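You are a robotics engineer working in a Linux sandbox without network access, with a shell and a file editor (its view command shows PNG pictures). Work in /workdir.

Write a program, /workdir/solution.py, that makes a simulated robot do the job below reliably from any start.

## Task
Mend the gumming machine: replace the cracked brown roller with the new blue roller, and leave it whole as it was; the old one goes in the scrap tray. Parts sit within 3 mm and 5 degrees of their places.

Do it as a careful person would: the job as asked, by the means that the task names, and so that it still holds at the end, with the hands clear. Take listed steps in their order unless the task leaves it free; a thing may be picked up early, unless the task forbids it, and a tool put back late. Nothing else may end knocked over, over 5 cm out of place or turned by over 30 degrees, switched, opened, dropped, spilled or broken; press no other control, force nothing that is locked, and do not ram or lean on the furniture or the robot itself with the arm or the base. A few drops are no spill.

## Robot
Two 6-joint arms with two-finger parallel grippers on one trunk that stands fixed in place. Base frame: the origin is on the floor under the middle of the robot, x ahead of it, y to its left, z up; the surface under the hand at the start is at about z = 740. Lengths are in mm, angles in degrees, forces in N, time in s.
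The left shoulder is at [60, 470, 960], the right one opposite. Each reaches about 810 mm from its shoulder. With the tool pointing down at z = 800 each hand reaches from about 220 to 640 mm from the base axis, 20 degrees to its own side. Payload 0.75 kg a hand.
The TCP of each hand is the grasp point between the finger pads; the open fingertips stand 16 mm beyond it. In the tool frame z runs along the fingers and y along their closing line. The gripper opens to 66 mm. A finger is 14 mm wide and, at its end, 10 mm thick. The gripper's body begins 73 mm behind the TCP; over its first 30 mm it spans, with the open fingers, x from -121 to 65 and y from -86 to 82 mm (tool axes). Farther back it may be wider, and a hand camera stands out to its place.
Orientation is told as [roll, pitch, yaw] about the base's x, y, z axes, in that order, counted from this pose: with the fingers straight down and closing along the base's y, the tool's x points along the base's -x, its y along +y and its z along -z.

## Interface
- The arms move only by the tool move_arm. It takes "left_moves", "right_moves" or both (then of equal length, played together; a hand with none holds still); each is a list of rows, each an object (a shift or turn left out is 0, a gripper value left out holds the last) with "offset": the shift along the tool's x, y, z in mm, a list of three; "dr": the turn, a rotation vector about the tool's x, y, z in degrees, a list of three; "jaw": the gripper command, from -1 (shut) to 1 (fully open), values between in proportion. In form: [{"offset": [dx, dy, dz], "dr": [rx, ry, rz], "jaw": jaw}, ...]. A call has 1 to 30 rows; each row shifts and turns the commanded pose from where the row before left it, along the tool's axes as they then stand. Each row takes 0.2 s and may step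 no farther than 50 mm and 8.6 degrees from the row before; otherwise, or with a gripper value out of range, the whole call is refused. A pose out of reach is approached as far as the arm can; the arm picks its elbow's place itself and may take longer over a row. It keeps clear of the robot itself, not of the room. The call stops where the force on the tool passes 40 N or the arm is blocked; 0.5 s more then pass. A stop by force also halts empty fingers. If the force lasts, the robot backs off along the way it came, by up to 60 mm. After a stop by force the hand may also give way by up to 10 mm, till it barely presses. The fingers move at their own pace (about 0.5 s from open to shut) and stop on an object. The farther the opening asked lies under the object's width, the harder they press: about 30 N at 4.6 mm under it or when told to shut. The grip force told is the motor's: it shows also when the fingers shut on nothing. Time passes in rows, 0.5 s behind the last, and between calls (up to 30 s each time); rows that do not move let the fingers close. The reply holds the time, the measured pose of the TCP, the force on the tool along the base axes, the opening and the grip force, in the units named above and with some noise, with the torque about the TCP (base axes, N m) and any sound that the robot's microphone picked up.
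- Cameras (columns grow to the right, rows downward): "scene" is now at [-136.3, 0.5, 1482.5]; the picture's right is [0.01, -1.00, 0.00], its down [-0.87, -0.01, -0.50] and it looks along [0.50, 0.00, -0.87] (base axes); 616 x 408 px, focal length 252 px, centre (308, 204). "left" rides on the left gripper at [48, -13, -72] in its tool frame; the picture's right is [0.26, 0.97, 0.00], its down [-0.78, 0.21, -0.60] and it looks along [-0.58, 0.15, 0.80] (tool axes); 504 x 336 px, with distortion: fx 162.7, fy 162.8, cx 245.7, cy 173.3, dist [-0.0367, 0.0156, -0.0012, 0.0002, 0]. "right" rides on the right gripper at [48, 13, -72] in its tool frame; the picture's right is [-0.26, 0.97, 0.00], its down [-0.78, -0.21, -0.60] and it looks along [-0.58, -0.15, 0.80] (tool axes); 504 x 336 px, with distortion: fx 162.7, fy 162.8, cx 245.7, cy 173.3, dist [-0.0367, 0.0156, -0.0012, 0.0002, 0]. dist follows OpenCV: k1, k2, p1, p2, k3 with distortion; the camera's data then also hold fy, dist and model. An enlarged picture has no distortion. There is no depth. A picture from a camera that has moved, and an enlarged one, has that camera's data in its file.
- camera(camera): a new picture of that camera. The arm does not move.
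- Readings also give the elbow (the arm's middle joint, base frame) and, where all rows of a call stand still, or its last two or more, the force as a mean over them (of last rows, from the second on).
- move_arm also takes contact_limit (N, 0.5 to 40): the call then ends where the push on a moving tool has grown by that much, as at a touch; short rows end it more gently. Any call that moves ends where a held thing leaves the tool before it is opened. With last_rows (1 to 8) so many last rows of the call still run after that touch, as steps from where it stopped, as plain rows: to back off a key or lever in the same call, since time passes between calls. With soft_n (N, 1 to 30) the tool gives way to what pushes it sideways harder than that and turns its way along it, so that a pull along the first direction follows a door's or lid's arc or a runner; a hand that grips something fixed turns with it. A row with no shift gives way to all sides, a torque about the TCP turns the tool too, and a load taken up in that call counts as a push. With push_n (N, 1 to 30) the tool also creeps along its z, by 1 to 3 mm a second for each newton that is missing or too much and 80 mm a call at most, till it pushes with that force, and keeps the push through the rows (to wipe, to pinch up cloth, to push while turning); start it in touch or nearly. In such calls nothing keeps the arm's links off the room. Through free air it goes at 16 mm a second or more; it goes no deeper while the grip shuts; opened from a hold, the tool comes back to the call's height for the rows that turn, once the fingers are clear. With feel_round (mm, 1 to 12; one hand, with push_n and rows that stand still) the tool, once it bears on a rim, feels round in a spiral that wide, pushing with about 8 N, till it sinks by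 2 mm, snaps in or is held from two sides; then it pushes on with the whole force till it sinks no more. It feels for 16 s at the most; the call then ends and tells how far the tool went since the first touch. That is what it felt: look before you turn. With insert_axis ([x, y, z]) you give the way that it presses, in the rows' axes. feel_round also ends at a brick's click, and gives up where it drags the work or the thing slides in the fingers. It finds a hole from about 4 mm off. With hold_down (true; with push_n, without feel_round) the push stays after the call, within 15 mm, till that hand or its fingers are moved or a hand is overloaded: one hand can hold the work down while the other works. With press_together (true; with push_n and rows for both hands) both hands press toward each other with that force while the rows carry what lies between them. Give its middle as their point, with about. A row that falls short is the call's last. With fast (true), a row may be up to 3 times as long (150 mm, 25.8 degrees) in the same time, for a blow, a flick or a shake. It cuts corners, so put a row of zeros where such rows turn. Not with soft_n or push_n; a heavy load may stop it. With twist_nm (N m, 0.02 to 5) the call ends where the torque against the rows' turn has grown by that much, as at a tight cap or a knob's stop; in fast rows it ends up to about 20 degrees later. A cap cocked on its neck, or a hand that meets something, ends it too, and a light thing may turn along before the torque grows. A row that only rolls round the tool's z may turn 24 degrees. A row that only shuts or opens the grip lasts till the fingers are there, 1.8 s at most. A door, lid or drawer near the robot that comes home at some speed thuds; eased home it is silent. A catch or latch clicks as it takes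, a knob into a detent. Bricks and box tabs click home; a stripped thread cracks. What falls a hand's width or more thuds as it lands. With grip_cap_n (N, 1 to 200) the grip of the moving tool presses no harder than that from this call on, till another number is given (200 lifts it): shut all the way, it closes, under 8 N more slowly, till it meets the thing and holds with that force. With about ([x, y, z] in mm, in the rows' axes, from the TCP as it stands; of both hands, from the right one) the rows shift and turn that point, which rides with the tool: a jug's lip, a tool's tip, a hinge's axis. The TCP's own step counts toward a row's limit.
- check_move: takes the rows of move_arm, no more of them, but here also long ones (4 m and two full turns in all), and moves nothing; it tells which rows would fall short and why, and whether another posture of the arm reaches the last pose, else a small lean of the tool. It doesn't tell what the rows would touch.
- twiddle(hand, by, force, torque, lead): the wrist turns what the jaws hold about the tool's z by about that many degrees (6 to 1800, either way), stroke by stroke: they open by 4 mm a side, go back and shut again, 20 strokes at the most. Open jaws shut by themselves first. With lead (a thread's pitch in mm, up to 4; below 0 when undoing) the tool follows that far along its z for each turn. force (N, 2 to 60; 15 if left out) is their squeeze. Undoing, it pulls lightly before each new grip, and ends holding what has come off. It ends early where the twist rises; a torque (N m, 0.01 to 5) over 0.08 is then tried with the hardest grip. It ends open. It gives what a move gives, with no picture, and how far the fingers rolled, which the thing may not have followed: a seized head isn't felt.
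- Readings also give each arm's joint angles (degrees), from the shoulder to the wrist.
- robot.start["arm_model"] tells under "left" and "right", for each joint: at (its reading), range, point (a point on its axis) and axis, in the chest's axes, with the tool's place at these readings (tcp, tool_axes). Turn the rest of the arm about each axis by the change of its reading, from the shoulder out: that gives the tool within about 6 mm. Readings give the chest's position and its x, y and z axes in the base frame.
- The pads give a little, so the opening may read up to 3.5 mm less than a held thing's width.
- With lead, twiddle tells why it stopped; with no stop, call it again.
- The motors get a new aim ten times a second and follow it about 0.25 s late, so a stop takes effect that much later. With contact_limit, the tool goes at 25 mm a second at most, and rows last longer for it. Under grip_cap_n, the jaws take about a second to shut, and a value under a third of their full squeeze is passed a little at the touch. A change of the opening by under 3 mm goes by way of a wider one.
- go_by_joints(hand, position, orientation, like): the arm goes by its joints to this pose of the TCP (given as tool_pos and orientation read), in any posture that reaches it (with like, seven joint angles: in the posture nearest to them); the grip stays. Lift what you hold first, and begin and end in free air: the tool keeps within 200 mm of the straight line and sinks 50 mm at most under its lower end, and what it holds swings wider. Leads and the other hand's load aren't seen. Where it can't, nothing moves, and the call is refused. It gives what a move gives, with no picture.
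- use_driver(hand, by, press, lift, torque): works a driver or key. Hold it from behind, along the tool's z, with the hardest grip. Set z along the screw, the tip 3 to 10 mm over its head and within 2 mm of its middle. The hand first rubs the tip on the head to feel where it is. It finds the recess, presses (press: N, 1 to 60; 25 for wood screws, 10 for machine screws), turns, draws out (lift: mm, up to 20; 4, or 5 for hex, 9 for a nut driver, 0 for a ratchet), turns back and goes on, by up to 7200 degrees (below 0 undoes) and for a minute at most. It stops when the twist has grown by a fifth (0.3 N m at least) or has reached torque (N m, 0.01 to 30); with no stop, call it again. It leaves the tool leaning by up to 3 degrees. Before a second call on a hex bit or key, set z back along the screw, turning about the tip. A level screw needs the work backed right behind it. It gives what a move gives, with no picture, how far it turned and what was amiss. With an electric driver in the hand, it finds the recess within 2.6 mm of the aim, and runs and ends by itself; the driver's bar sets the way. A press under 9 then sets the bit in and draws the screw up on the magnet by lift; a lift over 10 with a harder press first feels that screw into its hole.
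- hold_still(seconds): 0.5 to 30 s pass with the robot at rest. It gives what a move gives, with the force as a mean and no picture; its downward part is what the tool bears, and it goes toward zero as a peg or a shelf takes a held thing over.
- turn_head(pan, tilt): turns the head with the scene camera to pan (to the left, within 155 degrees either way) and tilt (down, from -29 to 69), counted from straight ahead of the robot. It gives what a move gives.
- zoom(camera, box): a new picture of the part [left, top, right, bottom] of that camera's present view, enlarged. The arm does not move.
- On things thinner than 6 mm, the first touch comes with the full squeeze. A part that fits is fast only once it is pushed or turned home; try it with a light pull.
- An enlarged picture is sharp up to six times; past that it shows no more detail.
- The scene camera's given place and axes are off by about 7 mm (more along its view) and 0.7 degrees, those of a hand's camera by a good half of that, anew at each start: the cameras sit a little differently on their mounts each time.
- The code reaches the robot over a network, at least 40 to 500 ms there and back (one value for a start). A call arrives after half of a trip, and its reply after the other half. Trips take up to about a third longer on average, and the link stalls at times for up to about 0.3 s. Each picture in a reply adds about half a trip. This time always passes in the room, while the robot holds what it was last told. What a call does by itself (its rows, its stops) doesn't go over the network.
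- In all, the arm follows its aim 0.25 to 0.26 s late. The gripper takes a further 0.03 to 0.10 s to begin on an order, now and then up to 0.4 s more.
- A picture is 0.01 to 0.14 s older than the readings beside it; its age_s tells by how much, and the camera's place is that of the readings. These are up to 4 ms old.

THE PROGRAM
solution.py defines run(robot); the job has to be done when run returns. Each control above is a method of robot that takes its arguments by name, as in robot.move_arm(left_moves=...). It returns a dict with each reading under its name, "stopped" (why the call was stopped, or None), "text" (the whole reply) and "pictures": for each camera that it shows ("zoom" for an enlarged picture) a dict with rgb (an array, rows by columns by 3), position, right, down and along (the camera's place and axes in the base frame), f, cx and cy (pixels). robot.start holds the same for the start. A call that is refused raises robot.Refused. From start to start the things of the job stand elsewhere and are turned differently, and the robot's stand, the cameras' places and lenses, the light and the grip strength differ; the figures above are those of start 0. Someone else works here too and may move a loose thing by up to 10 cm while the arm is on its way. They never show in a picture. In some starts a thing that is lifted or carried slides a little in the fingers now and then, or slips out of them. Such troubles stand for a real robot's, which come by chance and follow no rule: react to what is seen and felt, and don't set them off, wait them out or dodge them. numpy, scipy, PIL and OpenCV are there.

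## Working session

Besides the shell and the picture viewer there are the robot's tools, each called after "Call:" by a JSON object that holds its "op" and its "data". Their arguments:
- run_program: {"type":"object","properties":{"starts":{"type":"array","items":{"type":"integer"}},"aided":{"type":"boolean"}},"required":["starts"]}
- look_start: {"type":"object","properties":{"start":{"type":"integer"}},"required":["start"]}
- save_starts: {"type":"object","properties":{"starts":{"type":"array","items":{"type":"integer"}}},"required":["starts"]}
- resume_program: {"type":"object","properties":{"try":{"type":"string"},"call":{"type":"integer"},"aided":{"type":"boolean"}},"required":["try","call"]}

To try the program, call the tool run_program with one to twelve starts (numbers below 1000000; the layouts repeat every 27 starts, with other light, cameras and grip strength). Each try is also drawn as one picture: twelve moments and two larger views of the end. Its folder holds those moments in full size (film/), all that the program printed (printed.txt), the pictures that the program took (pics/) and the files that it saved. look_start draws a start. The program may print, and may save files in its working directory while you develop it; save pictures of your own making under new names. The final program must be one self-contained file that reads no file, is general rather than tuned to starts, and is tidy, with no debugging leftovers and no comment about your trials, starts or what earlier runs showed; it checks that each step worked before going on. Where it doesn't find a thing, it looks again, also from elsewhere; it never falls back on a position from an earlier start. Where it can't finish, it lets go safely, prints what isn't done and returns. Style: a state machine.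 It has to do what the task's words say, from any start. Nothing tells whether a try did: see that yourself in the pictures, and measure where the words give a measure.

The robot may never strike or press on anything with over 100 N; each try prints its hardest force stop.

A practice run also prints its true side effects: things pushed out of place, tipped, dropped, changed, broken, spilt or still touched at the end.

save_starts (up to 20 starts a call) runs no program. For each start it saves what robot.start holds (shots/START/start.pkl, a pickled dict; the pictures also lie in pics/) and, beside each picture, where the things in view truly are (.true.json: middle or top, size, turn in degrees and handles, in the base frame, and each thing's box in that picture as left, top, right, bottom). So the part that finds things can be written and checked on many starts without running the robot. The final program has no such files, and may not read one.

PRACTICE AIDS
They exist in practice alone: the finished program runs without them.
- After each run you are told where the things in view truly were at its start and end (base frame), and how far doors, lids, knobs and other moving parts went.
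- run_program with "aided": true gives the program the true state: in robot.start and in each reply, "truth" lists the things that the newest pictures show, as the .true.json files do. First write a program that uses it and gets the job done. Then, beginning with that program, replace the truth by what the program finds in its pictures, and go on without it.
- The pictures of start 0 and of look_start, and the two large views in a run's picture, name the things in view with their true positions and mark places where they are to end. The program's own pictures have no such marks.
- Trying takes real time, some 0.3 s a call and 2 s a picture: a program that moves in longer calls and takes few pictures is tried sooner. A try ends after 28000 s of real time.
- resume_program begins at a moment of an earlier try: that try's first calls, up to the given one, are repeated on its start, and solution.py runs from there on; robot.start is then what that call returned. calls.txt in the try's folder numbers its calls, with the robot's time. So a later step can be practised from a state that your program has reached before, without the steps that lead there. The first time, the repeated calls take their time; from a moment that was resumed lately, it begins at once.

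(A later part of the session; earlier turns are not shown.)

```bash
cd /workdir/dev; cat p4_vision.py p5_arm.py
```

```text
# ---------------------------------------------------------------- pictures

def ramp(value, zero, one):
    return np.clip((value - zero) / (one - zero), 0, 1)


def tones(rgb):
    """Redness, yellowness and log brightness of colours that are given relative to the bench's."""
    log = np.log(np.maximum(rgb, 0) + 0.03)
    return log[..., 0] - log[..., 1], log[..., 1] - log[..., 2], log.mean(-1)


def likeness(material, rgb):
    """How well colours (relative to the bench's) suit a material, from 0 to 1."""
    red, yellow, light = tones(rgb)
    lit = ramp(light, -1.7, -1.35)
    if material == 'red':
        return ramp(red, 0.35, 0.7) * ramp(yellow, 0.6, 0.4)
    if material == 'blue':
        return ramp(red, -0.2, -0.4) * ramp(yellow, -0.3, -0.5) * ramp(light, -2.2, -1.9)
    if material == 'green':
        return ramp(red, -0.10, -0.18) * ramp(yellow, -0.42, -0.3) * lit
    if material == 'yellow':
        return ramp(yellow, 0.5, 0.9) * ramp(light, -1.3, -1.0)
    if material == 'brass':
        return ramp(yellow, 0.2, 0.5) * ramp(red, 0.7, 0.5)
    if material == 'wood':
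        return ramp(yellow, 0.08, 0.18) * ramp(yellow, 0.7, 0.5) * ramp(red, 0.5, 0.35) * lit
    if material == 'brown':
        return ramp(red + yellow, 0.0, 0.2) * ramp(light, -0.35, -0.6) * ramp(red, 0.7, 0.5) * ramp(yellow, 0.9, 0.7)
    if material == 'black':
        return ramp(light, -0.95, -1.3) * ramp(np.hypot(red + 0.05, yellow + 0.1), 0.3, 0.18)
    pale = ramp(np.hypot(red + 0.04, yellow + 0.06), 0.3, 0.15)
    if material == 'white':
        return pale * ramp(red + yellow, 0.02, -0.13) * ramp(red, -0.19, -0.13) * ramp(light, -1.3, -0.9)
    return pale * lit


class View:
    """A picture with its lens, its colours taken relative to the bench's."""

    def __init__(self, picture, camera, bench):
        self.camera = camera
        rgb = picture['rgb'] / np.asarray(bench)
        glare = (ramp(picture['rgb'].max(2), 240, 254) * ramp(rgb.min(2), 0.9, 1.0) * ramp(rgb[..., 2] / rgb.max(2).clip(0.1), 0.85, 0.95)
                 * ramp(rgb[..., 2], 1.1, 1.25))[..., None]
        self.rgb = ((1 - glare) * rgb + glare * rgb[..., 2:] * (0.84, 0.9, 1)).astype(np.float32)
        self.size = np.array(self.rgb.shape[1::-1])
        self.f = np.array([picture['f'], picture.get('fy', picture['f'])])
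        self.centre = np.array([picture['cx'], picture['cy']]) - 0.5
        self.dist = picture.get('dist', np.zeros(5))
        u, _, vt = np.linalg.svd(np.c_[picture['right'], picture['down'], picture['along']])
        self.told = pose(picture['position'], u @ vt)

    def pixels(self, points):
        """Where points in the camera's frame show."""
        depth = np.maximum(points[..., 2], 1.0)
        x, y = points[..., 0] / depth, points[..., 1] / depth
        if np.any(self.dist):
            k1, k2, p1, p2 = self.dist[:4]
            r2 = np.minimum(x * x + y * y, 4.0)
            gain = 1 + k1 * r2 + k2 * r2 * r2
            x, y = x * gain + 2 * p1 * x * y + p2 * (r2 + 2 * x * x), y * gain + p1 * (r2 + 2 * y * y) + 2 * p2 * x * y
        return np.stack([x, y], -1) * self.f + self.centre

    def inside(self, pixels, margin=3):
        return np.all((pixels >= margin) & (pixels <= self.size - 1 - margin), -1)


def sample(image, pixels):
    """The image's values at an array of pixel places."""
    spots = pixels.reshape(-1, 2).astype(np.float32)
    padded = np.zeros((-(-len(spots) // 1024) * 1024, 2), np.float32)
    padded[:len(spots)] = spots
    values = cv2.remap(image, padded.reshape(-1, 1024, 2), None, cv2.INTER_LINEAR, borderMode=cv2.BORDER_REPLICATE)
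    return values.reshape(len(padded), -1)[:len(spots)].reshape(pixels.shape[:-1] + image.shape[2:])


# ---------------------------------------------------------------- fitting models to pictures

COLOURED = ('red', 'blue', 'green', 'yellow', 'brass', 'wood', 'brown', 'black')


class Edges:
    """The edge points of some shapes that a view should show, and how they move with a fit's unknowns."""

    def __init__(self, view, shapes, fitted, frames, nudged):
        self.view = view
        to_camera = inv(frames[view.camera])
        found = []
        for name in fitted:
            shape, T = shapes[name], to_camera @ frames[name]
            index, point, outward, rim = shape.outline(inv(T)[:3, 3])
            place = apply(T, point)
            keep = (place[:, 2] > 15) & view.inside(view.pixels(place))
            index, point, place = index[keep], point[keep], place[keep]
            rates = [(apply(inv(other[view.camera]) @ other[name], point) - place) / 1e-3 for other in nudged]
            found.append((place, outward[keep] @ T[:3, :3].T, shape.tangent[index] @ T[:3, :3].T, rim[keep],
                          shape.material[index], shape.length[index], np.full(len(index), name, 'U16'),
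                          np.stack(rates, -1)))
        place, outward, tangent, rim, material, length, owner, rate = map(np.concatenate, zip(*found))
        gap = outward * np.maximum(place[:, 2:] / view.f[0], 0.8)
        rays = np.vstack([place - gap, place + gap])
        reach, seen = np.full(len(rays), np.inf), np.full(len(rays), '', 'U8')
        for name, shape in shapes.items():
            T = inv(frames[name]) @ frames[view.camera]
            t, what = shape.hits(T[:3, 3], rays @ T[:3, :3].T)
            seen = np.where(t < reach, what, seen)
            reach = np.minimum(t, reach)
        ahead = ((1 - reach) * np.linalg.norm(rays, axis=1)).reshape(2, -1)
        within, beyond = seen.reshape(2, -1)
        keep = (within == material) & (ahead[0] < 7) & (ahead[1] < 3)
        keep &= ~(rim & (beyond == material) & (ahead[1] > -4))
        pixel = view.pixels(place)
        run = (view.pixels(place + 0.1 * tangent) - pixel) * 10 * length[:, None]
        keep &= np.linalg.norm(run, axis=1) > 0.7
        normal = unit(run) @ [[0, 1], [-1, 0]]
        normal *= np.where(np.sum((view.pixels(place + 0.1 * outward) - pixel) * normal, 1) < 0, -1, 1)[:, None]
        self.place, self.rate, self.pixel = place[keep], rate[keep], pixel[keep]
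        self.normal, self.run = normal[keep], run[keep]
        self.material, self.beyond, self.owner = material[keep], beyond[keep], owner[keep]
        self.weight = np.clip(np.linalg.norm(self.run, axis=1) / 6, 0.2, 1)
        self.contrasted = (self.material != self.beyond) & np.isin(self.material, (*COLOURED, 'white'))
        moved = view.pixels(self.place[:, None] + 1e-3 * self.rate.transpose(0, 2, 1)) - self.pixel[:, None]
        self.slope = np.einsum('nkc,nc->nk', moved, self.normal) / 1e-3
        self.spread = np.linalg.norm(moved, axis=2) / 1e-3

    def rough_scores(self, changes, blur):
        """For each change of the unknowns: how well coloured outlines meet the picture, blurred by so many pixels."""
        scores = np.zeros(len(changes))
        for material in set(self.material[self.contrasted]):
            index = np.flatnonzero(self.contrasted & (self.material == material))
            index = index[::-(-len(index) // 150)]
            share = self.weight[self.contrasted & (self.material == material)].sum() ** 0.5
            pixel = self.view.pixels(self.place[index] + np.einsum('nck,pk->pnc', self.rate[index], changes))
            chance = cv2.GaussianBlur(likeness(material, self.view.rgb).astype(np.float32), (0, 0), blur * 0.6)
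            gap = self.normal[index] * blur
            gain = (sample(chance, pixel - gap) - sample(chance, pixel + gap)) * self.view.inside(pixel, 0)
            scores += gain @ self.weight[index] * share / self.weight[index].sum()
        return scores

    def evidence(self, reach):
        """Offsets along each point's normal, in pixels, and how much like its edge the picture looks at each."""
        pitch = np.maximum(reach / 20, 0.5)[:, None]
        offsets = np.arange(-26, 27) * pitch
        line = self.pixel[:, None] + offsets[..., None] * self.normal[:, None]
        run = self.run * np.minimum(1, 12 / np.linalg.norm(self.run, axis=1, keepdims=True))
        colour = sum(sample(self.view.rgb, line + share * run[:, None]) for share in (-0.4, -0.2, 0, 0.2, 0.4)) / 5
        rise = ndimage.gaussian_filter1d(colour, 1.5, axis=1, order=1)
        level = ndimage.gaussian_filter1d(colour.mean(2), 4, axis=1) + 0.3
        contrast = np.linalg.norm(rise, axis=2) * 5 / level
        inner, outer = np.roll(colour, 4, 1), np.roll(colour, -4, 1)
        suits = np.ones_like(contrast)
        for material in set(self.material):
            rows = self.material == material
            within = likeness(material, inner[rows])
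            without = likeness(material, outer[rows])
            same = (self.beyond[rows] == material)[:, None]
            if material in COLOURED:
                suits[rows] = np.where(same, 0.5 * within * without, np.clip(1.5 * (within - without), 0, 1))
            elif material == 'white':
                suits[rows] = 0.4 * likeness('metal', inner[rows]) + 0.6 * np.clip(1.5 * (within - without), 0, 1)
            else:
                suits[rows] = 0.7 * within
            if material != 'black':
                suits[rows] *= 1 - 0.8 * likeness('black', outer[rows])
        for material in set(self.beyond) & set(COLOURED):
            rows = (self.beyond == material) & (self.material != material)
            suits[rows] *= 0.4 + 0.6 * likeness(material, outer[rows])
        valid = self.view.inside(line, 2) & (np.abs(offsets) <= np.maximum(reach, 2)[:, None])
        self.hidden = (self.material != 'black') & (likeness('black', inner[:, 26]) > 0.5)
        return offsets, contrast * valid, contrast / (contrast + 0.12) * suits * valid

    def matches(self, reach):
        """The best edge near each point: its offset in pixels and its quality."""
        offsets, contrast, score = self.evidence(reach)
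        left, right = np.roll(contrast, 1, 1), np.roll(contrast, -1, 1)
        peak = (contrast >= left) & (contrast > right) & (left > 0) & (right > 0)
        near = np.exp(-0.5 * (offsets / np.maximum(0.6 * reach, 1.5)[:, None]) ** 2)
        best = np.argmax(score * peak * near, 1)
        at = np.arange(len(best)), best
        shift = 0.5 * (left[at] - right[at]) / np.minimum(left[at] - 2 * contrast[at] + right[at], -1e-9)
        return offsets[at] + np.clip(shift, -0.5, 0.5) * (offsets[:, 1] - offsets[:, 0]), (score * peak)[at]


class Fit:
    """Fits unknowns x (each with a prior spread about 0) so that the shapes meet the views.
    place(x) gives the pose of each shape and each camera by name; shapes that aren't fitted only hide others."""

    def __init__(self, views, shapes, fitted, place, spread, rough=True, seed=0):
        self.views, self.shapes, self.fitted = views, shapes, fitted
        self.spread = np.asarray(spread, float)
        self.place = lambda u: place(u * self.spread)
        self.u = np.zeros(len(self.spread))
        self.random = np.random.default_rng(seed)
        scatter = np.eye(len(self.u))
        if rough:
            scatter = self.search_colours(scatter)
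        self.search_edges(scatter)
        self.refine()
        self.x = self.u * self.spread
        self.frames = place(self.x)
        self.score = sum(self.support[name] * self.count[name] for name in fitted) / (sum(self.count.values()) + 2)

    def edges(self):
        frames = self.place(self.u)
        nudged = [self.place(self.u + 1e-3 * d) for d in np.eye(len(self.u))]
        sets = [Edges(view, self.shapes, self.fitted, frames, nudged) for view in self.views]
        return [e for e in sets if len(e.pixel)]

    def anneal(self, score, scatter, mean, count=400):
        """One round of a random search: the mean and scatter of the best changes tried."""
        tried = mean + self.random.standard_normal((count, len(self.u))) @ scatter.T
        tried[0] = mean
        value = score(tried)
        value -= 0.01 * np.ptp(value) * np.sum((self.u + tried) ** 2, 1) / np.sqrt(len(self.u))
        best = tried[np.argsort(-value)[:count // 12]]
        centre = np.average(best, 0, np.linspace(1, 0.1, len(best)))
        return centre, np.linalg.cholesky(0.65 * np.cov(best.T).reshape(len(mean), -1) + 0.35 * scatter @ scatter.T)

    def search_colours(self, scatter):
        scatter = scatter * 1.3
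        for _ in range(3):
            sets, mean = self.edges(), np.zeros(len(self.u))
            for _ in range(4):
                blurs = [np.clip(0.6 * np.median(np.linalg.norm(e.slope @ scatter, axis=1)), 1.5, 14) for e in sets]
                mean, scatter = self.anneal(
                    lambda tried: sum((e.rough_scores(tried, b) for e, b in zip(sets, blurs)), np.zeros(len(tried))),
                    scatter, mean)
            self.u = self.u + mean
        return np.linalg.cholesky(2 * scatter @ scatter.T + 0.01 * np.eye(len(self.u)))

    def search_edges(self, scatter):
        sets, mean = self.edges(), np.zeros(len(self.u))
        if not sets:
            return
        slope, weight = np.vstack([e.slope for e in sets]), np.concatenate([e.weight for e in sets])
        reach = np.clip(3 * np.linalg.norm(slope @ scatter, axis=1), 4, 40)
        parts = np.split(reach, np.cumsum([len(e.pixel) for e in sets])[:-1])
        offsets, _, table = map(np.vstack, zip(*[e.evidence(r) for e, r in zip(sets, parts)]))
        pitch, rows = offsets[:, 1] - offsets[:, 0], np.arange(len(table))
        for blur in (4, 4, 3, 3, 2, 2, 1.5, 1.5, 1, 1, 1, 1):
            soft = ndimage.gaussian_filter1d(table, blur, axis=1, mode='constant')

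            def score(tried):
                return soft[rows, np.clip(np.rint(tried @ slope.T / pitch).astype(int) + 26, 0, 52)] @ weight
            mean, scatter = self.anneal(score, scatter, mean)
        self.u = self.u + mean

    def refine(self):
        self.information = np.eye(len(self.u))
        self.support, self.count = dict.fromkeys(self.fitted, 0.0), dict.fromkeys(self.fitted, 0.0)
        for width in (8, 5, 3.5):
            sets = self.sets = self.edges()
            if not sets:
                return
            offset, quality = map(np.concatenate, zip(*[e.matches(np.full(len(e.pixel), width)) for e in sets]))
            slope, weight = np.vstack([e.slope for e in sets]), np.concatenate([e.weight for e in sets])
            noise = np.concatenate([np.hypot(0.6, 0.25 * e.view.f[0] / e.place[:, 2]) for e in sets])
            change = np.zeros(len(self.u))
            for scale in (width / 2, width / 3, 1.2, 1, 1):
                miss = (offset - slope @ change) / noise
                trust = weight * quality / (1 + (miss / scale) ** 2) ** 2 / noise ** 2 / 2
                self.information = slope.T @ (slope * trust[:, None]) + np.eye(len(self.u))
                change = np.linalg.solve(self.information, slope.T @ (trust * offset) - self.u)
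            self.u = self.u + change
        self.miss, self.quality = offset - slope @ change, quality
        met = ramp(quality, 0.05, 0.3) * ramp(np.abs(self.miss) / noise, 3, 1.5)
        owner, shown = np.concatenate([e.owner for e in sets]), weight * ~np.concatenate([e.hidden for e in sets])
        for name in self.fitted:
            self.count[name] = float(shown[owner == name].sum())
            self.support[name] = float((met * shown)[owner == name].sum() / (self.count[name] + 2))


# ---------------------------------------------------------------- arms

UPPER_ARM, FOREARM, HAND = np.array([59.55, 0, 300]), 300.0, 199.7
POINTING_DOWN = np.diag([-1.0, 1, -1])
STICTION = np.array([0.33, 0.68, 0.52, 0.14, 0.2, 0.33])    # half the band in which each joint stays put
SAG = np.array([0, 0.35, 0.15, 0, 0, 0])                    # where the middle of that band lies
JOLT = np.array([0.1, 0.11, 0.13, 0.16, 0.18, 0.16])        # how far off a joint comes to rest when it has moved
STIFFNESS = np.array([67, 230, 120, 60, 90, 10])            # N m per radian
LEVER = np.array([1, 1, 1, 0.8, 1.2, 1.6])                  # what a degree about each of the tool's axes counts, in mm


class Setback(Exception):
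    """A step didn't work."""


class Kinematics:
    def __init__(self, side):
        self.sign = 1 if side == 'right' else -1
        self.shoulder = np.array([60.0, -470 * self.sign, 960])

    def forward(self, q):
        s = self.sign
        upper = turn(Z * s * q[0]) @ turn(Y * q[1])
        fore = upper @ turn(Y * q[2])
        R = fore @ turn(Z * s * q[3]) @ turn(Y * q[4]) @ turn(Z * s * q[5])
        return pose(self.shoulder + upper @ UPPER_ARM + FOREARM * fore[:, 2] + HAND * R[:, 2], R)

    def wrist(self, T):
        """From the shoulder to the wrist."""
        return T[..., :3, 3] - HAND * T[..., :3, 2] - self.shoulder

    def joints(self, T):
        """The joint angles for a pose, or for each of many."""
        (x, y, z), upper = np.moveaxis(self.wrist(T), -1, 0), np.linalg.norm(UPPER_ARM)
        bend = np.arccos(np.clip((x * x + y * y + z * z - upper ** 2 - FOREARM ** 2) / (2 * upper * FOREARM), -1, 1))
        lift = np.arctan2(np.hypot(x, y), z) - np.arctan2(FOREARM * np.sin(bend), upper + FOREARM * np.cos(bend))
        waist, crank = np.arctan2(y, x), np.arctan2(UPPER_ARM[0], UPPER_ARM[2])
        cw, sw, cf, sf = np.cos(waist), np.sin(waist), np.cos(lift + bend), np.sin(lift + bend)
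        fore = np.array([[cw * cf, sw * cf, -sf], [-sw, cw, 0 * cw], [cw * sf, sw * sf, cf]])
        M = np.einsum('ij...,...jk->ik...', fore, T[..., :3, :3])
        roll, pitch, spin = np.arctan2(M[1, 2], M[0, 2]), np.arccos(np.clip(M[2, 2], -1, 1)), np.arctan2(M[2, 1], -M[2, 0])
        return np.degrees(np.stack([self.sign * waist, lift - crank, bend + crank, self.sign * roll, pitch, self.sign * spin], -1))

    def within_reach(self, T, reach=600.0):
        w = self.wrist(T)
        return shifted(T, -unit(w) * max(0.0, np.linalg.norm(w) - reach))

    def give(self, q):
        """How many degrees each joint yields to a newton along the vertical."""
        levers = np.array([self.forward(q + d)[2, 3] - self.forward(q)[2, 3] for d in np.eye(6) * 0.1]) / np.radians(0.1)
        return np.degrees(levers / 1000 / STIFFNESS)


def rows_for(A, B, shift, angle):
    change = unstep(inv(A) @ B)
    return int(np.ceil(max(np.linalg.norm(change[:3]) / shift, np.linalg.norm(change[3:]) / angle, 0.01)))


def between(A, B, share):
    return pose(A[:3, 3] + share * (B[:3, 3] - A[:3, 3]), A[:3, :3] @ turn(share * rotvec(inv(A) @ B)))


class Drive(Kinematics):
    """Moves one arm to poses as its motors read them, making up for the friction of its joints and for its load."""

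    def __init__(self, robot, side):
        super().__init__(side)
        self.robot, self.side, self.heard = robot, side, []
        self.take(robot.start)
        self.aim, self.heading, self.sag, self.band = self.read, np.zeros(6), SAG.copy(), STICTION.copy()
        self.lift = 0.0

    def take(self, reply):
        side = self.side
        self.read = pose(reply[side + '_tool_pos'],
                         Rotation.from_euler('xyz', reply[side + '_orientation'], degrees=True).as_matrix() @ POINTING_DOWN)
        self.force, self.opening = np.array(reply[side + '_ft_force']), reply[side + '_opening']
        if reply.get('heard'):
            self.heard.append(str(reply['heard']))

    def send(self, aims, opening=None):
        """Plays aims, one to a row where the step allows it."""
        steps, last = [], self.aim
        for aim in aims:
            count = rows_for(last, aim, 48, 8.3)
            steps += [between(last, aim, (i + 1) / count) for i in range(count)]
            last = aim
        for first in range(0, len(steps), 30):
            rows = []
            for aim in steps[first:first + 30]:
                change = unstep(inv(self.aim) @ aim)
                rows.append({'offset': change[:3].tolist(), 'dr': change[3:].tolist()})
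                if opening is not None:
                    rows[-1]['jaw'] = float(np.clip(opening / 33 - 1, -1, 1))
                self.aim = aim
            reply = self.robot.move_arm(**{self.side + '_moves': rows})
            self.take(reply)
            if reply['stopped']:
                self.aim, self.heading = self.read, np.zeros(6)
                raise Setback(reply['stopped'])

    def offset(self, q):
        """How far beyond these joint angles the motors must aim to get there."""
        return self.heading * self.band - self.sag + (self.lift * self.give(q) if self.lift else 0)

    def aim_for(self, q):
        return self.within_reach(self.forward(q + self.offset(q)), 603.5)

    def learn(self, moved, gain):
        """Takes up what the joints that were driven have fallen short by."""
        q = self.joints(self.read)
        miss = np.clip((q + self.offset(q) - self.joints(self.aim)) * moved, -1, 1)
        self.sag = self.sag + gain * miss
        self.band = np.clip(self.band - 0.12 * miss * self.heading, 0.5 * STICTION, 1.7 * STICTION)

    def run(self, path, pace=35.0, opening=None):
        """Goes through free air along straight lines through the poses, by so many mm a row."""
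        q, last, aims = self.joints(self.read), self.read, []
        for goal in path:
            count = rows_for(last, goal, pace, pace / 5.5)
            for i in range(count):
                ahead = self.joints(self.within_reach(between(last, goal, (i + 1) / count)))
                moves = np.abs(ahead - q) > JOLT
                self.heading, q = np.where(moves, np.sign(ahead - q), self.heading), np.where(moves, ahead, q)
                aims.append(self.aim_for(q))
            last = goal
        self.send(aims, opening)
        self.learn(np.abs(self.heading) == 1, 0.5)

    def miss(self, goal):
        return unstep(inv(self.read) @ goal) * LEVER

    def nudge(self, goal, share=0.7, gain=0.2):
        """One small move toward a pose close by, with those joints alone that are worth moving."""
        q, miss = self.joints(self.read), self.miss(goal)
        slope = np.array([unstep(inv(self.read) @ self.forward(q + d)) for d in np.eye(6) * 0.1]).T * 10 * LEVER[:, None]
        noise = np.sum(slope ** 2, 0) * JOLT ** 2
        best, change = np.inf, np.zeros(6)
        for moved in itertools.product((0, 1), repeat=6):
            if any(moved):
                tried = np.linalg.lstsq(slope * moved, miss, rcond=None)[0]
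                cost = np.sum((miss - slope @ tried) ** 2) + noise @ moved
                if cost < best:
                    best, change = cost, tried * moved
        self.heading = np.where(change != 0, np.sign(change), 0.5 * np.sign(self.heading))
        self.send([self.aim_for(q + share * change)] * 2)
        self.learn(change != 0, gain)

    def settle(self, goal, within=1.2, tries=4):
        """Closes in on a pose."""
        for _ in range(tries):
            if np.linalg.norm(self.miss(goal)) < within:
                break
            self.nudge(goal)

    def relax(self, opening=None):
        """Lets the motors aim where the arm is, so that it presses on nothing."""
        self.heading = np.zeros(6)
        self.send([self.aim_for(self.joints(self.read))] * 2, opening)
```

```bash
cd /workdir/dev; cat p6_hand.py p7_world.py
```

```text
def open_width(name):
    return min(PARTS[name].width + 20, 66)


class Hand(Drive):
    """An arm with what its camera has shown of where the fingers truly are."""

    # Spreads of the joints' zero errors, of the tool's shift and turn on the wrist and of the shoulder's place,
    FAULTS = np.array([2, 2.5, 3.5, 5, 3.5, 3.5, 2, 2, 2.5, 0.6, 0.6, 0.6, 7, 7, 3])
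    LOCAL = np.diag([1.2, 1.2, 1.2, 0.3, 0.3, 0.3]) ** 2      # and of what these leave unexplained.

    def __init__(self, robot, side):
        super().__init__(robot, side)
        self.lens = View(robot.start['pictures'][side], side, 1)
        self.mount = self.told_mount = inv(self.read) @ self.lens.told
        self.held, self.grip, self.loads, self.calibrated = None, None, 0, False
        self.faults, self.sightings = np.zeros(len(self.FAULTS)), []
        typical = pose((430, -self.sign * 150, 900), POINTING_DOWN)
        self.note(typical, typical, np.diag([10, 10, 10, 30, 30, 30]) ** 2.0)

    def load(self, name, grip):
        """Takes up that the hand holds a part, with this pose in the tool's frame, or nothing."""
        self.held, self.grip, self.loads = name, grip, self.loads + 1
        self.lift = self.weight()

    def weight(self):
        return PARTS[self.held].weight if self.held else 0.0

    def fits(self, name):
        """Whether the shut fingers stand as far apart as a part is wide."""
        return abs(self.opening + 1 - PARTS[name].width) < 4.5

    def let_go(self):
        self.lift = 0.0
        self.relax()
        self.send([self.aim], open_width(self.held))
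        self.load(None, None)

    def pictured(self, picture):
        """A picture's camera data tell how the motors read when it was taken."""
        self.read = View(picture, self.side, 1).told @ inv(self.told_mount)

    def modelled(self, q, faults):
        x = faults * self.FAULTS
        return shifted(self.forward(q + x[:6]) @ step(x[6:12]), x[12:])

    def slopes(self, q):
        base = self.modelled(q, self.faults)
        return np.array([gap(base, self.modelled(q, self.faults + d)) for d in np.eye(len(self.faults)) * 0.01]).T * 100

    def likeness(self, q, load):
        """How far the unexplained error at these joint angles goes with that at each sighting."""
        apart = np.sum((np.array([s[0] for s in self.sightings]) - q) ** 2, 1)
        same = np.array([s[1] == load for s in self.sightings])
        return np.exp(-apart / 1250) * (0.8 + 0.2 * same) + 0.15 * np.exp(-apart / 18) * same

    def note(self, read, true, scatter):
        """Takes up that the tool was seen at the true pose while the motors read the other."""
        self.sightings = self.sightings[:1] + self.sightings[1:][-29:]
        self.sightings.append((self.joints(read), self.loads, true, scatter + np.diag([0.25] * 3 + [0.07] * 3) ** 2))
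        rest = np.kron([self.likeness(*s[:2]) for s in self.sightings], self.LOCAL)
        rest += linalg.block_diag(*[s[3] for s in self.sightings])
        for _ in range(3 if len(self.sightings) < 5 else 1):
            self.table = np.vstack([self.slopes(s[0]) for s in self.sightings])
            misses = np.concatenate([gap(self.modelled(s[0], self.faults), s[2]) for s in self.sightings])
            self.inverse = np.linalg.inv(self.table @ self.table.T + rest)
            self.weights = self.inverse @ (misses + self.table @ self.faults)
            self.faults = self.table.T @ self.weights

    def truly(self, q):
        local = self.LOCAL @ (self.likeness(q, self.loads) @ self.weights.reshape(-1, 6))
        return bridged(self.modelled(q, self.faults), local)

    @property
    def tool(self):
        return self.truly(self.joints(self.read))

    def doubt(self):
        """The scatter of the tool's true pose."""
        q = self.joints(self.read)
        slopes = self.slopes(q)
        link = slopes @ self.table.T + np.kron(self.likeness(q, self.loads), self.LOCAL)
        return slopes @ slopes.T + 1.15 * self.LOCAL - link @ self.inverse @ link.T

    def joints_for(self, true):
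        """The readings at which the tool truly has a pose, or comes nearest to it."""
        x = self.faults * self.FAULTS
        goal = true
        for _ in range(3):
            bare = shifted(goal, -x[12:]) @ inv(step(x[6:12]))
            q = self.joints(self.within_reach(bare, 604)) - x[:6]
            goal = bridged(true, gap(self.truly(q), self.modelled(q, self.faults)))
        return q

    def as_read(self, true):
        return self.forward(self.joints_for(true))

    def strain(self, tools):
        """For each true pose: how near it takes the joints to their limits (inf beyond them)."""
        x = self.faults * self.FAULTS
        bare = shifted(tools, -x[12:]) @ inv(step(x[6:12]))
        _, shoulder, elbow, roll, pitch, spin = np.moveaxis(self.joints(bare) - x[:6], -1, 0)
        beyond = (np.linalg.norm(self.wrist(bare), axis=-1) > 601) | (elbow < 30) | (elbow > 160) | (shoulder > 67.5)
        beyond |= (pitch < 20) | (pitch > 120) | (np.abs(roll) > 100) | (np.abs(spin) > 165)
        return np.where(beyond, np.inf, 3 * ramp(elbow, 58, 30) ** 2 + 2 * ramp(pitch, 40, 20) + ramp(np.abs(spin), 120, 165))

    def go(self, *path, pace=35.0, opening=None):
        """Moves the true tool along straight lines through the poses."""
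        reads, last = [], self.tool
        for goal in path:
            count = rows_for(last, goal, 70, 25)
            reads += [self.as_read(between(last, goal, (i + 1) / count)) for i in range(count)]
            last = goal
        self.run(reads, pace, opening)

    def go_exactly(self, goal, within=1.2, tries=4):
        if np.linalg.norm(self.miss(self.as_read(goal))) > 4:
            self.go(goal, pace=12)
        self.settle(self.as_read(goal), within, tries)

    def swing(self, start, goal):
        """The poses from one pose to another, turning about the vertical the way round that the wrist allows."""
        change, M = self.joints(goal) - self.joints(start), goal[:3, :3] @ start[:3, :3].T
        near = self.sign * (change[0] - change[5])
        yaw = near + wrap(np.degrees(np.arctan2(M[1, 0] - M[0, 1], M[0, 0] + M[1, 1])) - near)
        unturned = pose(goal[:3, 3], turn(Z * -yaw) @ goal[:3, :3])
        shares = np.linspace(0, 1, 2 + int(abs(yaw) // 20))[1:]
        return [bridged(between(start, unturned, share), np.r_[0, 0, 0, Z * yaw * share]) for share in shares]

    def creep(self, goal, most, stride=6.0, until=None):
        """Goes straight up or down to a pose in strides. Against what resists it leans along the vertical alone,
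        by `most` newtons more than its load at the most. Tells whether it got there, or heard the sound `until`."""
        way, self.heard = np.sign(goal[2, 3] - self.tool[2, 3]), []
        try:
            for _ in range(80):
                left = (goal[2, 3] - self.tool[2, 3]) * way
                if left < 1 or until and any(until in sound for sound in self.heard):
                    return True
                if (self.lift - self.weight()) * way > most:
                    break
                ahead = shifted(goal, -Z * way * max(left - stride, 0))
                self.nudge(self.as_read(ahead), 0.9, 0)
                self.lift += way * np.clip(0.4 * ((ahead[2, 3] - self.tool[2, 3]) * way - 0.1 * stride), -3, 2.5)
            return False
        finally:
            self.lift = self.weight()


# ---------------------------------------------------------------- what is where

BENCH = 740.0
CELL = 2.0
CELLS = grid(np.arange(140, 800, CELL), np.arange(-660, 620, CELL), [BENCH]).reshape(330, 640, 3)
WORK_AREA = grid((220, 740), (-560, 520), [BENCH])
FINGER_VIEW = np.array([(-120, 0, 0), (40, 0, 20), (0, 50, 0), (0, -50, 0)])

# How far a thing may be from where it is thought to be, along and about its own axes.
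GUESS_SPREADS = {'furniture': (6, 6, 0, 0, 0, 4), 'roller': (7, 9, 5, 5, 0, 5), 'pipe': (6, 9, 1, 1, 0, 4), 'cap': (4, 4, 0, 0, 0, 15)}
LOOSE_SPREADS = {'furniture': (3, 3, 0, 0, 0, 1.5), 'roller': (3, 3, 3, 3, 0, 2), 'pipe': (3, 3, 0.5, 0.3, 0, 2), 'cap': (3, 3, 0.5, 0, 0, 6)}
HELD_SPREADS = {'roller': (0.3, 2, 1.5, 2.5, 0, 0.3), 'pipe': (0.3, 2, 1.5, 2.5, 1, 0.3), 'cap': (0.4, 1.5, 1.5, 3, 0.7, 0.7)}
SEATED_SPREADS = {'roller': (0, 0, 3, 1, 0, 0), 'pipe': (0, 0.5, 3, 1, 0, 0), 'cap': (0.5, 1.5, 2.5, 2, 2, 2)}
STAYING_SPREADS = (2, 2, 0, 0, 0, 1.5)


def kind_of(name):
    return PARTS[name].kind if name in PARTS else 'furniture'


def cell_of(points):
    index = np.rint((points[..., :2] - CELLS[0, 0, :2]) / CELL).astype(int)
    return np.clip(index[..., 0], 0, CELLS.shape[0] - 1), np.clip(index[..., 1], 0, CELLS.shape[1] - 1)


def disc(radius):
    return cv2.getStructuringElement(cv2.MORPH_ELLIPSE, (2 * int(round(radius / CELL)) + 1,) * 2)


def along_sight(eye, point, height):
    """Where a camera's line of sight to a point has a height."""
    return eye[:3, 3] + (point - eye[:3, 3]) * (np.asarray(height)[..., None] - eye[2, 3]) / (point[..., 2:] - eye[2, 3])


def rod_pose(middle, axis):
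    across = unit(np.cross(axis, Z))
    return pose(middle, np.c_[across, unit(axis), np.cross(across, unit(axis))])


def height_map(things):
    heights = np.zeros(CELLS.shape[:2], np.float32)
    for name, T in things:
        corners, eye = apply(T, SHAPES[name].corners), T[:3, 3] + Z * 1e6
        area = tuple(slice(a, b + 1) for a, b in zip(cell_of(corners.min(0)), cell_of(corners.max(0))))
        reach = SHAPES[name].hits(apply(inv(T), eye), (CELLS[area].reshape(-1, 3) - eye) @ T[:3, :3])[0]
        heights[area] = np.maximum(heights[area], ((1 - reach) * (eye[2] - BENCH)).reshape(heights[area].shape))
    return heights


class World:
    """Keeps the poses of the things and brings them up to date from pictures."""

    def __init__(self, robot, hands):
        self.robot, self.hands, self.poses = robot, hands, {}
        self.lens, self.scene_error, self.colour = None, np.eye(4), {}
        self.bench = self.clutter = self.fixtures = self.intact = None

    def turn_head(self, pan, tilt):
        self.robot.turn_head(pan=pan, tilt=tilt)
        self.lens = View(self.robot.camera(camera='scene')['pictures']['scene'], 'scene', 1)

    def camera(self, name):
        if name == 'scene':
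            return self.lens.told @ self.scene_error
        return self.hands[name].tool @ self.hands[name].mount

    def corners(self, name):
        return apply(self.poses[name], SHAPES[name].corners)

    def seat(self, name):
        return self.poses['machine'] @ PARTS[name].seat

    def goal(self, name):
        return self.poses['tray'] @ pose(Z * (4 + PARTS[name].foot)) if name == 'brown roller' else self.seat(name)

    def holder(self):
        return next((hand for hand in self.hands.values() if hand.held), None)

    def bodies(self, poses, tools):
        """The shapes and poses of everything known, the grippers included, and the poses of the cameras."""
        shapes, frames = {name: SHAPES[name] for name in poses}, dict(poses, scene=self.camera('scene'))
        for side, tool in tools.items():
            hand = self.hands[side]
            frames[side] = tool @ hand.mount
            for name, shape, shift in ((' +', FINGERS[1], 0.5), (' -', FINGERS[-1], -0.5), (' body', BODIES[side], 0)):
                shapes[side + name], frames[side + name] = shape, tool @ pose(Y * shift * hand.opening)
        return shapes, frames

    def now(self):
        """The tools' poses; what they hold goes with them."""
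        tools = {side: hand.tool for side, hand in self.hands.items()}
        for side, hand in self.hands.items():
            if hand.held:
                self.poses[hand.held] = tools[side] @ hand.grip
        return tools

    def bench_colour(self, camera, picture):
        """The bench's colour in a picture, from the spots where nothing known covers it."""
        view, eye = View(picture, camera, 1), self.camera(camera)
        pixels = np.stack(np.meshgrid(*[np.linspace(4, n - 5, 30) for n in view.size]), -1).reshape(-1, 2)
        rays = np.c_[(pixels - view.centre) / view.f, np.ones(len(pixels))] @ eye[:3, :3].T
        spots = eye[:3, 3] + rays * ((BENCH - eye[2, 3]) / np.minimum(rays[:, 2:], -1e-3))
        colours = sample(view.rgb, pixels)
        middle = self.poses['machine'][:3, 3] if 'machine' in self.poses else WORK_AREA.mean(0)
        bare = (np.abs(spots[:, 0] - middle[0]) < 150) & (np.abs(spots[:, 1] - middle[1] - 50) < 400)
        shapes, frames = self.bodies(self.poses, self.now())
        for name, shape in shapes.items():
            T = inv(frames[name])
            bare &= shape.hits(apply(T, eye[:3, 3]), rays @ T[:3, :3].T)[0] == np.inf
        known = self.colour.get(camera)
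        if known is not None:
            red, yellow, light = tones(colours / known)
            bare &= (np.hypot(red, yellow) < 0.3) & (light > -0.7)
        if bare.sum() < 12:
            return self.colour.get(camera, self.colour.get('scene', np.median(colours, 0)))
        colours = colours[bare]
        self.colour[camera] = np.median(colours[colours.mean(1) >= np.percentile(colours.mean(1), 35)], 0)
        return self.colour[camera]

    def snap(self, camera, points, margin=1.25):
        """A picture enlarged on some points."""
        lens = self.lens if camera == 'scene' else self.hands[camera].lens
        pixels = np.clip(lens.pixels(apply(inv(self.camera(camera)), points)), 0, lens.size)
        half = lens.size / 2 * np.clip(np.max(np.ptp(pixels, axis=0) * margin / lens.size), 1 / 6, 0.8)
        middle = np.clip((pixels.min(0) + pixels.max(0)) / 2, half, lens.size - half)
        reply = self.robot.zoom(camera=camera, box=[float(v) for v in (*(middle - half), *(middle + half))])
        picture = reply['pictures']['zoom']
        if camera != 'scene':
            self.hands[camera].pictured(picture)
        return View(picture, camera, self.bench_colour(camera, picture))

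    def fit(self, views, loose, hand=None, fixed=(), rough=True, slack=1.5, seed=0):
        """Fits the poses of loose things (each with its spreads), and the hand's, to the views."""
        tools = self.now()
        root = np.linalg.cholesky(hand.doubt() * slack ** 2 + np.diag([0.6] * 3 + [0.2] * 3) ** 2) if hand else None
        loose = {name: np.take(spread, (0, 2, 1, 3, 5, 4) if abs(self.poses[name][2, 1]) > 0.8 else range(6))
                 for name, spread in loose.items()}
        free = {name: np.flatnonzero(spread) for name, spread in loose.items()}
        spread = np.concatenate([np.ones(6 if hand else 0), *[loose[name][free[name]] for name in loose]])

        def place(x):
            poses, moved = dict(self.poses), dict(tools)
            if hand:
                moved[hand.side], x = bridged(tools[hand.side], root @ x[:6]), x[6:]
                if hand.held:
                    poses[hand.held] = moved[hand.side] @ hand.grip
            for name, index in free.items():
                change = np.zeros(6)
                change[index], x = x[:len(index)], x[len(index):]
                poses[name] = poses[name] @ step(change)
            return self.bodies(poses, moved)[1]

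        fit = Fit(views, self.bodies(self.poses, tools)[0], [*loose, *fixed], place, spread, rough, seed)
        if hand:
            fit.tool = fit.frames[hand.side + ' body']
            fit.scatter = root @ np.linalg.inv(fit.information)[:6, :6] @ root.T
        return fit

    def find_mount(self, hand):
        """Measures from the fingertips in its picture where a hand's camera sits. Tells whether they showed."""
        view = self.snap(hand.side, apply(hand.tool, grid((-14, 14), (-45, 45), (-10, 20))))
        tips = {str(side): finger_tip(side) for side in BOTH}
        frames = {str(side): pose(Y * side * hand.opening / 2) for side in BOTH}
        fit = Fit([view], tips, list(tips), lambda x: {hand.side: step(x) @ hand.told_mount, **frames}, [4, 4, 4, 0.2, 0.2, 0.2])
        if fit.score > 0.4:
            hand.mount = fit.frames[hand.side]
        return fit.score > 0.4

    def look(self, hand, loose=(), from_afar=False):
        """Measures where the hand truly is, and where the loose things named lie or how they sit in the hand.
        Returns how well the pictures bear out each thing that should show in them."""
        views = [self.snap(hand.side, apply(hand.tool, FINGER_VIEW))]
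        if from_afar:
            views.append(self.snap('scene', np.vstack([self.corners('machine'), self.corners(hand.held)]), 1.1))
        spreads = {name: np.array((HELD_SPREADS if name == hand.held else LOOSE_SPREADS)[kind_of(name)]) for name in loose}
        fixed = [n for n in self.poses if n not in loose and n != hand.held and (n not in PARTS or self.in_machine(n))]
        fits = []
        for seed, slack in enumerate((1, 1.8, 1, 3)):
            fits.append(self.fit(views, {n: s * slack for n, s in spreads.items()}, hand, fixed, True, 1.5 * slack, seed))
            fit = max(fits, key=lambda f: f.score + sum(f.support[n] for n in loose))
            if fit.score > 0.5 and all(fit.support[n] > 0.5 for n in loose):
                break
        support = {n: fit.support[n] for n in fit.fitted if fit.count[n] > 5}
        if fit.score > 0.35:
            hand.note(hand.read, fit.tool, fit.scatter)
            for name in loose:
                if support.get(name, 0) > 0.3:
                    self.poses[name] = fit.frames[name]
                    if name == hand.held:
                        hand.grip = inv(fit.tool) @ fit.frames[name]
        self.now()
        return support

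    def guesses(self, name, view, height, count=3):
        """The likeliest few poses of a thing that lies level with its origin so high over the bench."""
        to_camera = inv(self.camera(view.camera))
        spots, yaws = CELLS[35:290:3, 50:590:3].reshape(-1, 3) + Z * height, np.arange(-90, 90, 7.5)
        spots = spots[view.inside(view.pixels(apply(to_camera, spots)))]
        scores = np.zeros((len(spots), len(yaws)))
        for material, weight, shown, beside in marks(name):
            chance = cv2.GaussianBlur(likeness(material, view.rgb).astype(np.float32), (0, 0), 1.5)
            for i, yaw in enumerate(yaws):
                offsets = np.vstack([shown, beside]) @ (to_camera[:3, :3] @ turn(Z * yaw)).T
                pixels = view.pixels(apply(to_camera, spots)[:, None] + offsets)
                values = sample(chance, pixels)
                scores[:, i] += weight * (values[:, :len(shown)].mean(1) - values[:, len(shown):].mean(1))
        for other, T in self.poses.items():
            if other != name and other in PARTS and name in PARTS and PARTS[other].kind == PARTS[name].kind:
                scores[np.linalg.norm(view.pixels(apply(to_camera, spots)) - view.pixels(apply(to_camera, T[:3, 3])), axis=1)
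                       < 18 * view.f[0] / apply(to_camera, T[:3, 3])[2]] = 0
        if self.fixtures is not None and name in PARTS:
            scores[self.fixtures[cell_of(along_sight(self.camera(view.camera), spots, BENCH))] > 0] = 0
        found = []
        while len(found) < count and scores.size and scores.max() > 0.15:
            spot, yaw = np.unravel_index(np.argmax(scores), scores.shape)
            found.append(flat(*spots[spot], yaws[yaw]))
            scores[np.linalg.norm(spots - spots[spot], axis=1) < 45] = 0
        return found

    def find_machine(self):
        """Finds the machine with its parts in it. It stands level on the bench, which shows the scene camera's error."""
        names = ['machine', *(name for name in PARTS if name != 'blue roller')]
        seats = {name: PARTS[name].seat if name in PARTS else np.eye(4) for name in names}
        for guess in self.guesses('machine', self.snap('scene', WORK_AREA, 1), 0):
            view, eye = self.snap('scene', apply(guess, SHAPES['machine'].corners)), self.camera('scene')
            for seed in range(3):
                fit = Fit([view], {name: SHAPES[name] for name in names}, names,
                          lambda x: dict({name: guess @ step(x) @ seats[name] for name in names}, scene=eye),
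                          [12, 8, 12, 0.8, 0.8, 4], True, seed)
                if fit.score > 0.55:
                    seen = fit.frames['machine']
                    level = flat(*along_sight(eye, seen[:3, 3], BENCH), yaw_of(seen))
                    self.scene_error = inv(self.lens.told) @ level @ inv(seen) @ eye
                    self.poses.update({name: level @ seats[name] for name in names})
                    self.intact = view, self.camera('scene')
                    return True
        return False

    def confirm(self, name, guess, view, spreads, least=0.5):
        """Fits one thing to a view, starting from a guess. Keeps the result if the picture bears it out."""
        before = self.poses.get(name)
        self.poses[name] = guess
        for seed in range(2):
            fit = self.fit([view], {name: spreads}, seed=seed)
            if fit.support[name] > least:
                self.poses[name] = fit.frames[name]
                return True
        self.poses[name] = before
        if before is None:
            del self.poses[name]
        return False

    def stayed(self, name, wide):
        """Whether a loose thing still shows where it was, or else is hidden."""
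        fit = self.fit([wide], {name: STAYING_SPREADS}, rough=False)
        return fit.support[name] > 0.25 or fit.count[name] < 0.2 * SHAPES[name].length.sum() / 25

    def relocate(self, name, wide):
        """Brings a loose thing's pose up to date: it is sought where it was, and then all over a wide view."""
        if name in self.poses:
            last = self.poses[name]
            if self.confirm(name, last, wide, STAYING_SPREADS, 0.45):
                return True
            if self.confirm(name, last, self.snap(wide.camera, self.corners(name), 1.4), STAYING_SPREADS):
                return True
            del self.poses[name]
        return self.find(name, wide)

    def find(self, name, wide):
        """Looks for a thing all over a wide view, and at the likely places closely."""
        kind = kind_of(name)
        height = {'furniture': 0, 'roller': 22, 'pipe': 9, 'cap': 12}[kind]
        for guess in self.guesses(name, wide, height):
            close = self.snap(wide.camera, apply(guess, SHAPES[name].corners), 1.4)
            if self.confirm(name, guess, close, GUESS_SPREADS[kind]):
                if kind in ('roller', 'pipe'):
                    self.confirm(name, self.borne(name, self.camera(wide.camera)), close, (2, 2, 0.5, 0.5, 0, 1))
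                return True
        return False

    def end_play(self, name, view):
        """How far along its axis a seated roller lies from where the intact machine had its roller, or None if
        its ends don't show."""
        seat, shifts = self.seat(name), np.arange(-5, 5.1, 0.25)

        def ends(view, eye, shifts):
            down = unit(np.cross(seat[:3, 3] - eye[:3, 3], seat[:3, 1]))
            along = np.outer(BOTH, np.arange(81, 93.6, 0.5)) + np.reshape(shifts, (-1, 1, 1))
            points = seat[:3, 3] + along[..., None, None] * seat[:3, 1] - np.arange(9)[:, None] * down * np.sign(down[2])
            light = sample(np.log(view.rgb.mean(2) + 0.2), view.pixels(apply(inv(eye), points)))
            return unit(np.diff(light, axis=2).reshape(len(along), 2, -1))
        match = np.sum(ends(*self.intact, [0]) * ends(view, self.camera('scene'), shifts), 2).mean(1)
        return shifts[np.argmax(match)] if match.max() > 0.35 else None

    def inspect(self, name, view):
        """Measures how a part that was put into the machine sits there. Tells whether it shows."""
        if not self.confirm(name, self.poses[name], view, SEATED_SPREADS[kind_of(name)], 0.4):
            return False
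        play = self.end_play(name, view) if kind_of(name) == 'roller' else None
        if play is not None:
            self.poses[name] = shifted(self.poses[name], Y * (play + self.seat(name)[1, 3] - self.poses[name][1, 3]))
        return True

    def borne(self, name, eye):
        """One picture leaves a rod's ends free along the lines of sight. This gives the pose in which both halves bear
        on what lies under them."""
        heights = height_map(thing for thing in self.poses.items() if thing[0] != name)
        ends = [along_sight(eye, apply(self.poses[name], Y * 112 * end), BENCH + np.arange(6, 150, 1.5)) for end in BOTH]
        first, second = np.reshape(np.broadcast_arrays(ends[0][:, None], ends[1]), (2, -1, 3))
        stretch = np.abs(np.linalg.norm(first - second, axis=1) - 224)
        near = stretch < max(6, stretch.min() + 1)
        middle, axis, stretch = (first + second)[near] / 2, unit(first - second)[near], stretch[near]
        ys, share = np.linspace(-112, 112, 58), np.array([-0.8, -0.45, 0, 0.45, 0.8])
        radius = np.where(np.abs(ys) < 90, PARTS[name].foot, 8.5)[:, None, None]
        belly = (middle[:, None, None] + axis[:, None, None] * ys[:, None, None] + radius
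                 * (unit(np.cross(axis, Z))[:, None, None] * share[:, None] - Z * np.sqrt(1 - share[:, None] ** 2)))
        gaps = (belly[..., 2] - BENCH - heights[cell_of(belly)]).reshape(len(middle), 2, -1).min(2)
        best = np.argmin(np.abs(gaps).sum(1) + 0.7 * stretch + 3 * np.abs(axis[:, 2]))
        return rod_pose(middle[best], axis[best])

    def map_bench(self, wide):
        """Maps the bench's top, and what stands on it that is none of the things known."""
        smooth = cv2.GaussianBlur(wide.rgb, (0, 0), 1.0)
        red, yellow, light = tones(smooth)
        slope = np.linalg.norm(np.gradient(np.log(smooth + 0.03), axis=(0, 1)), axis=0).max(2)
        plain = (np.hypot(red, yellow) < 0.16) & (light > -0.6) & (light < 0.3) & (slope < 0.03)
        to_camera = inv(self.camera('scene'))
        covered = np.zeros(plain.shape, np.uint8)
        for name, T in self.poses.items():
            for solid in SHAPES[name].solids:
                pixels = wide.pixels(apply(to_camera @ T, solid.corners))
                cv2.fillConvexPoly(covered, cv2.convexHull(np.rint(pixels).astype(np.int32)), 1)
        pixels = wide.pixels(apply(to_camera, CELLS))
        plain, covered = [((sample(m.astype(np.float32), pixels) > 0.5) & wide.inside(pixels)).astype(np.uint8) for m in (plain, covered)]
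        labels = ndimage.label(cv2.morphologyEx(plain & ~covered, cv2.MORPH_OPEN, disc(4)))[0]
        by_machine = labels[cell_of(apply(self.poses['machine'], grid((-80, -70, 0, 160), np.arange(-170, 171, 10), [0])))]
        bare = np.isin(labels, by_machine[by_machine > 0]).astype(np.uint8)
        if not bare.any():
            raise Setback("the bench doesn't show")
        bench = cv2.fillConvexPoly(np.zeros_like(bare), cv2.convexHull(cv2.findNonZero(bare)), 1)
        self.bench = bench if self.bench is None else self.bench | bench
        strange = cv2.morphologyEx(1 - (bare | plain & self.bench | cv2.dilate(covered, disc(12))), cv2.MORPH_OPEN, disc(7))
        behind = CELLS[..., 0] > self.poses['machine'][0, 3] + 70
        tall = cv2.morphologyEx((1 - (bare | cv2.dilate(covered, disc(12)))) * behind, cv2.MORPH_OPEN, np.ones((80, 25), np.uint8))
        self.clutter = np.maximum(30.0 * (strange & (self.bench | behind)), 270.0 * tall).astype(np.float32)
        if self.fixtures is None:
            self.fixtures = cv2.dilate(strange, disc(10))

    def in_machine(self, name):
        """Whether a part lies in or on the machine."""
        if name not in self.poses:
            return False
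        x, y, z = apply(inv(self.poses['machine']), self.poses[name][:3, 3])
        return abs(x) < 45 and abs(y) < 125 and z > 28

    def loose(self):
        """The things that are neither in the machine nor in a hand."""
        return [name for name in ('tray', 'rest', *PARTS)
                if not self.in_machine(name) and all(hand.held != name for hand in self.hands.values())]

    def lies_on(self, T, name):
        """Whether a place is over the tray or the rest."""
        return name in self.poses and bool(np.all(np.abs(apply(inv(self.poses[name]), T[:3, 3])[:2]) < SHAPES[name].corners.max(0)[:2]))

    def covers(self, other, name):
        """Whether one part has to be out of the machine before another can get to its goal."""
        if other not in PARTS or other == name or not self.in_machine(other) or name == 'brown roller' and not self.in_machine(name):
            return False
        return other == 'brown roller' or PARTS[other].seat[2, 3] > PARTS[name].seat[2, 3]

    def done(self, name):
        """Whether a part lies where the job wants it."""
        if name not in self.poses or 'tray' not in self.poses or self.holder() and self.holder().held == name:
            return False
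        if name == 'brown roller':
            return bool(np.all(np.abs(apply(inv(self.poses['tray']) @ self.poses[name], [Y * 115, Y * -115])) < (62, 142, 32)))
        T = inv(self.seat(name)) @ self.poses[name]
        straight = np.abs(T[1, 1]) if kind_of(name) == 'roller' else min(abs(T[0, 0]), abs(T[1, 1]), T[2, 2])
        return np.linalg.norm(T[:3, 3]) < 2.6 and straight > np.cos(np.radians(4))

    def next_part(self):
        return next((name for name in PARTS if not self.done(name)), None)
```

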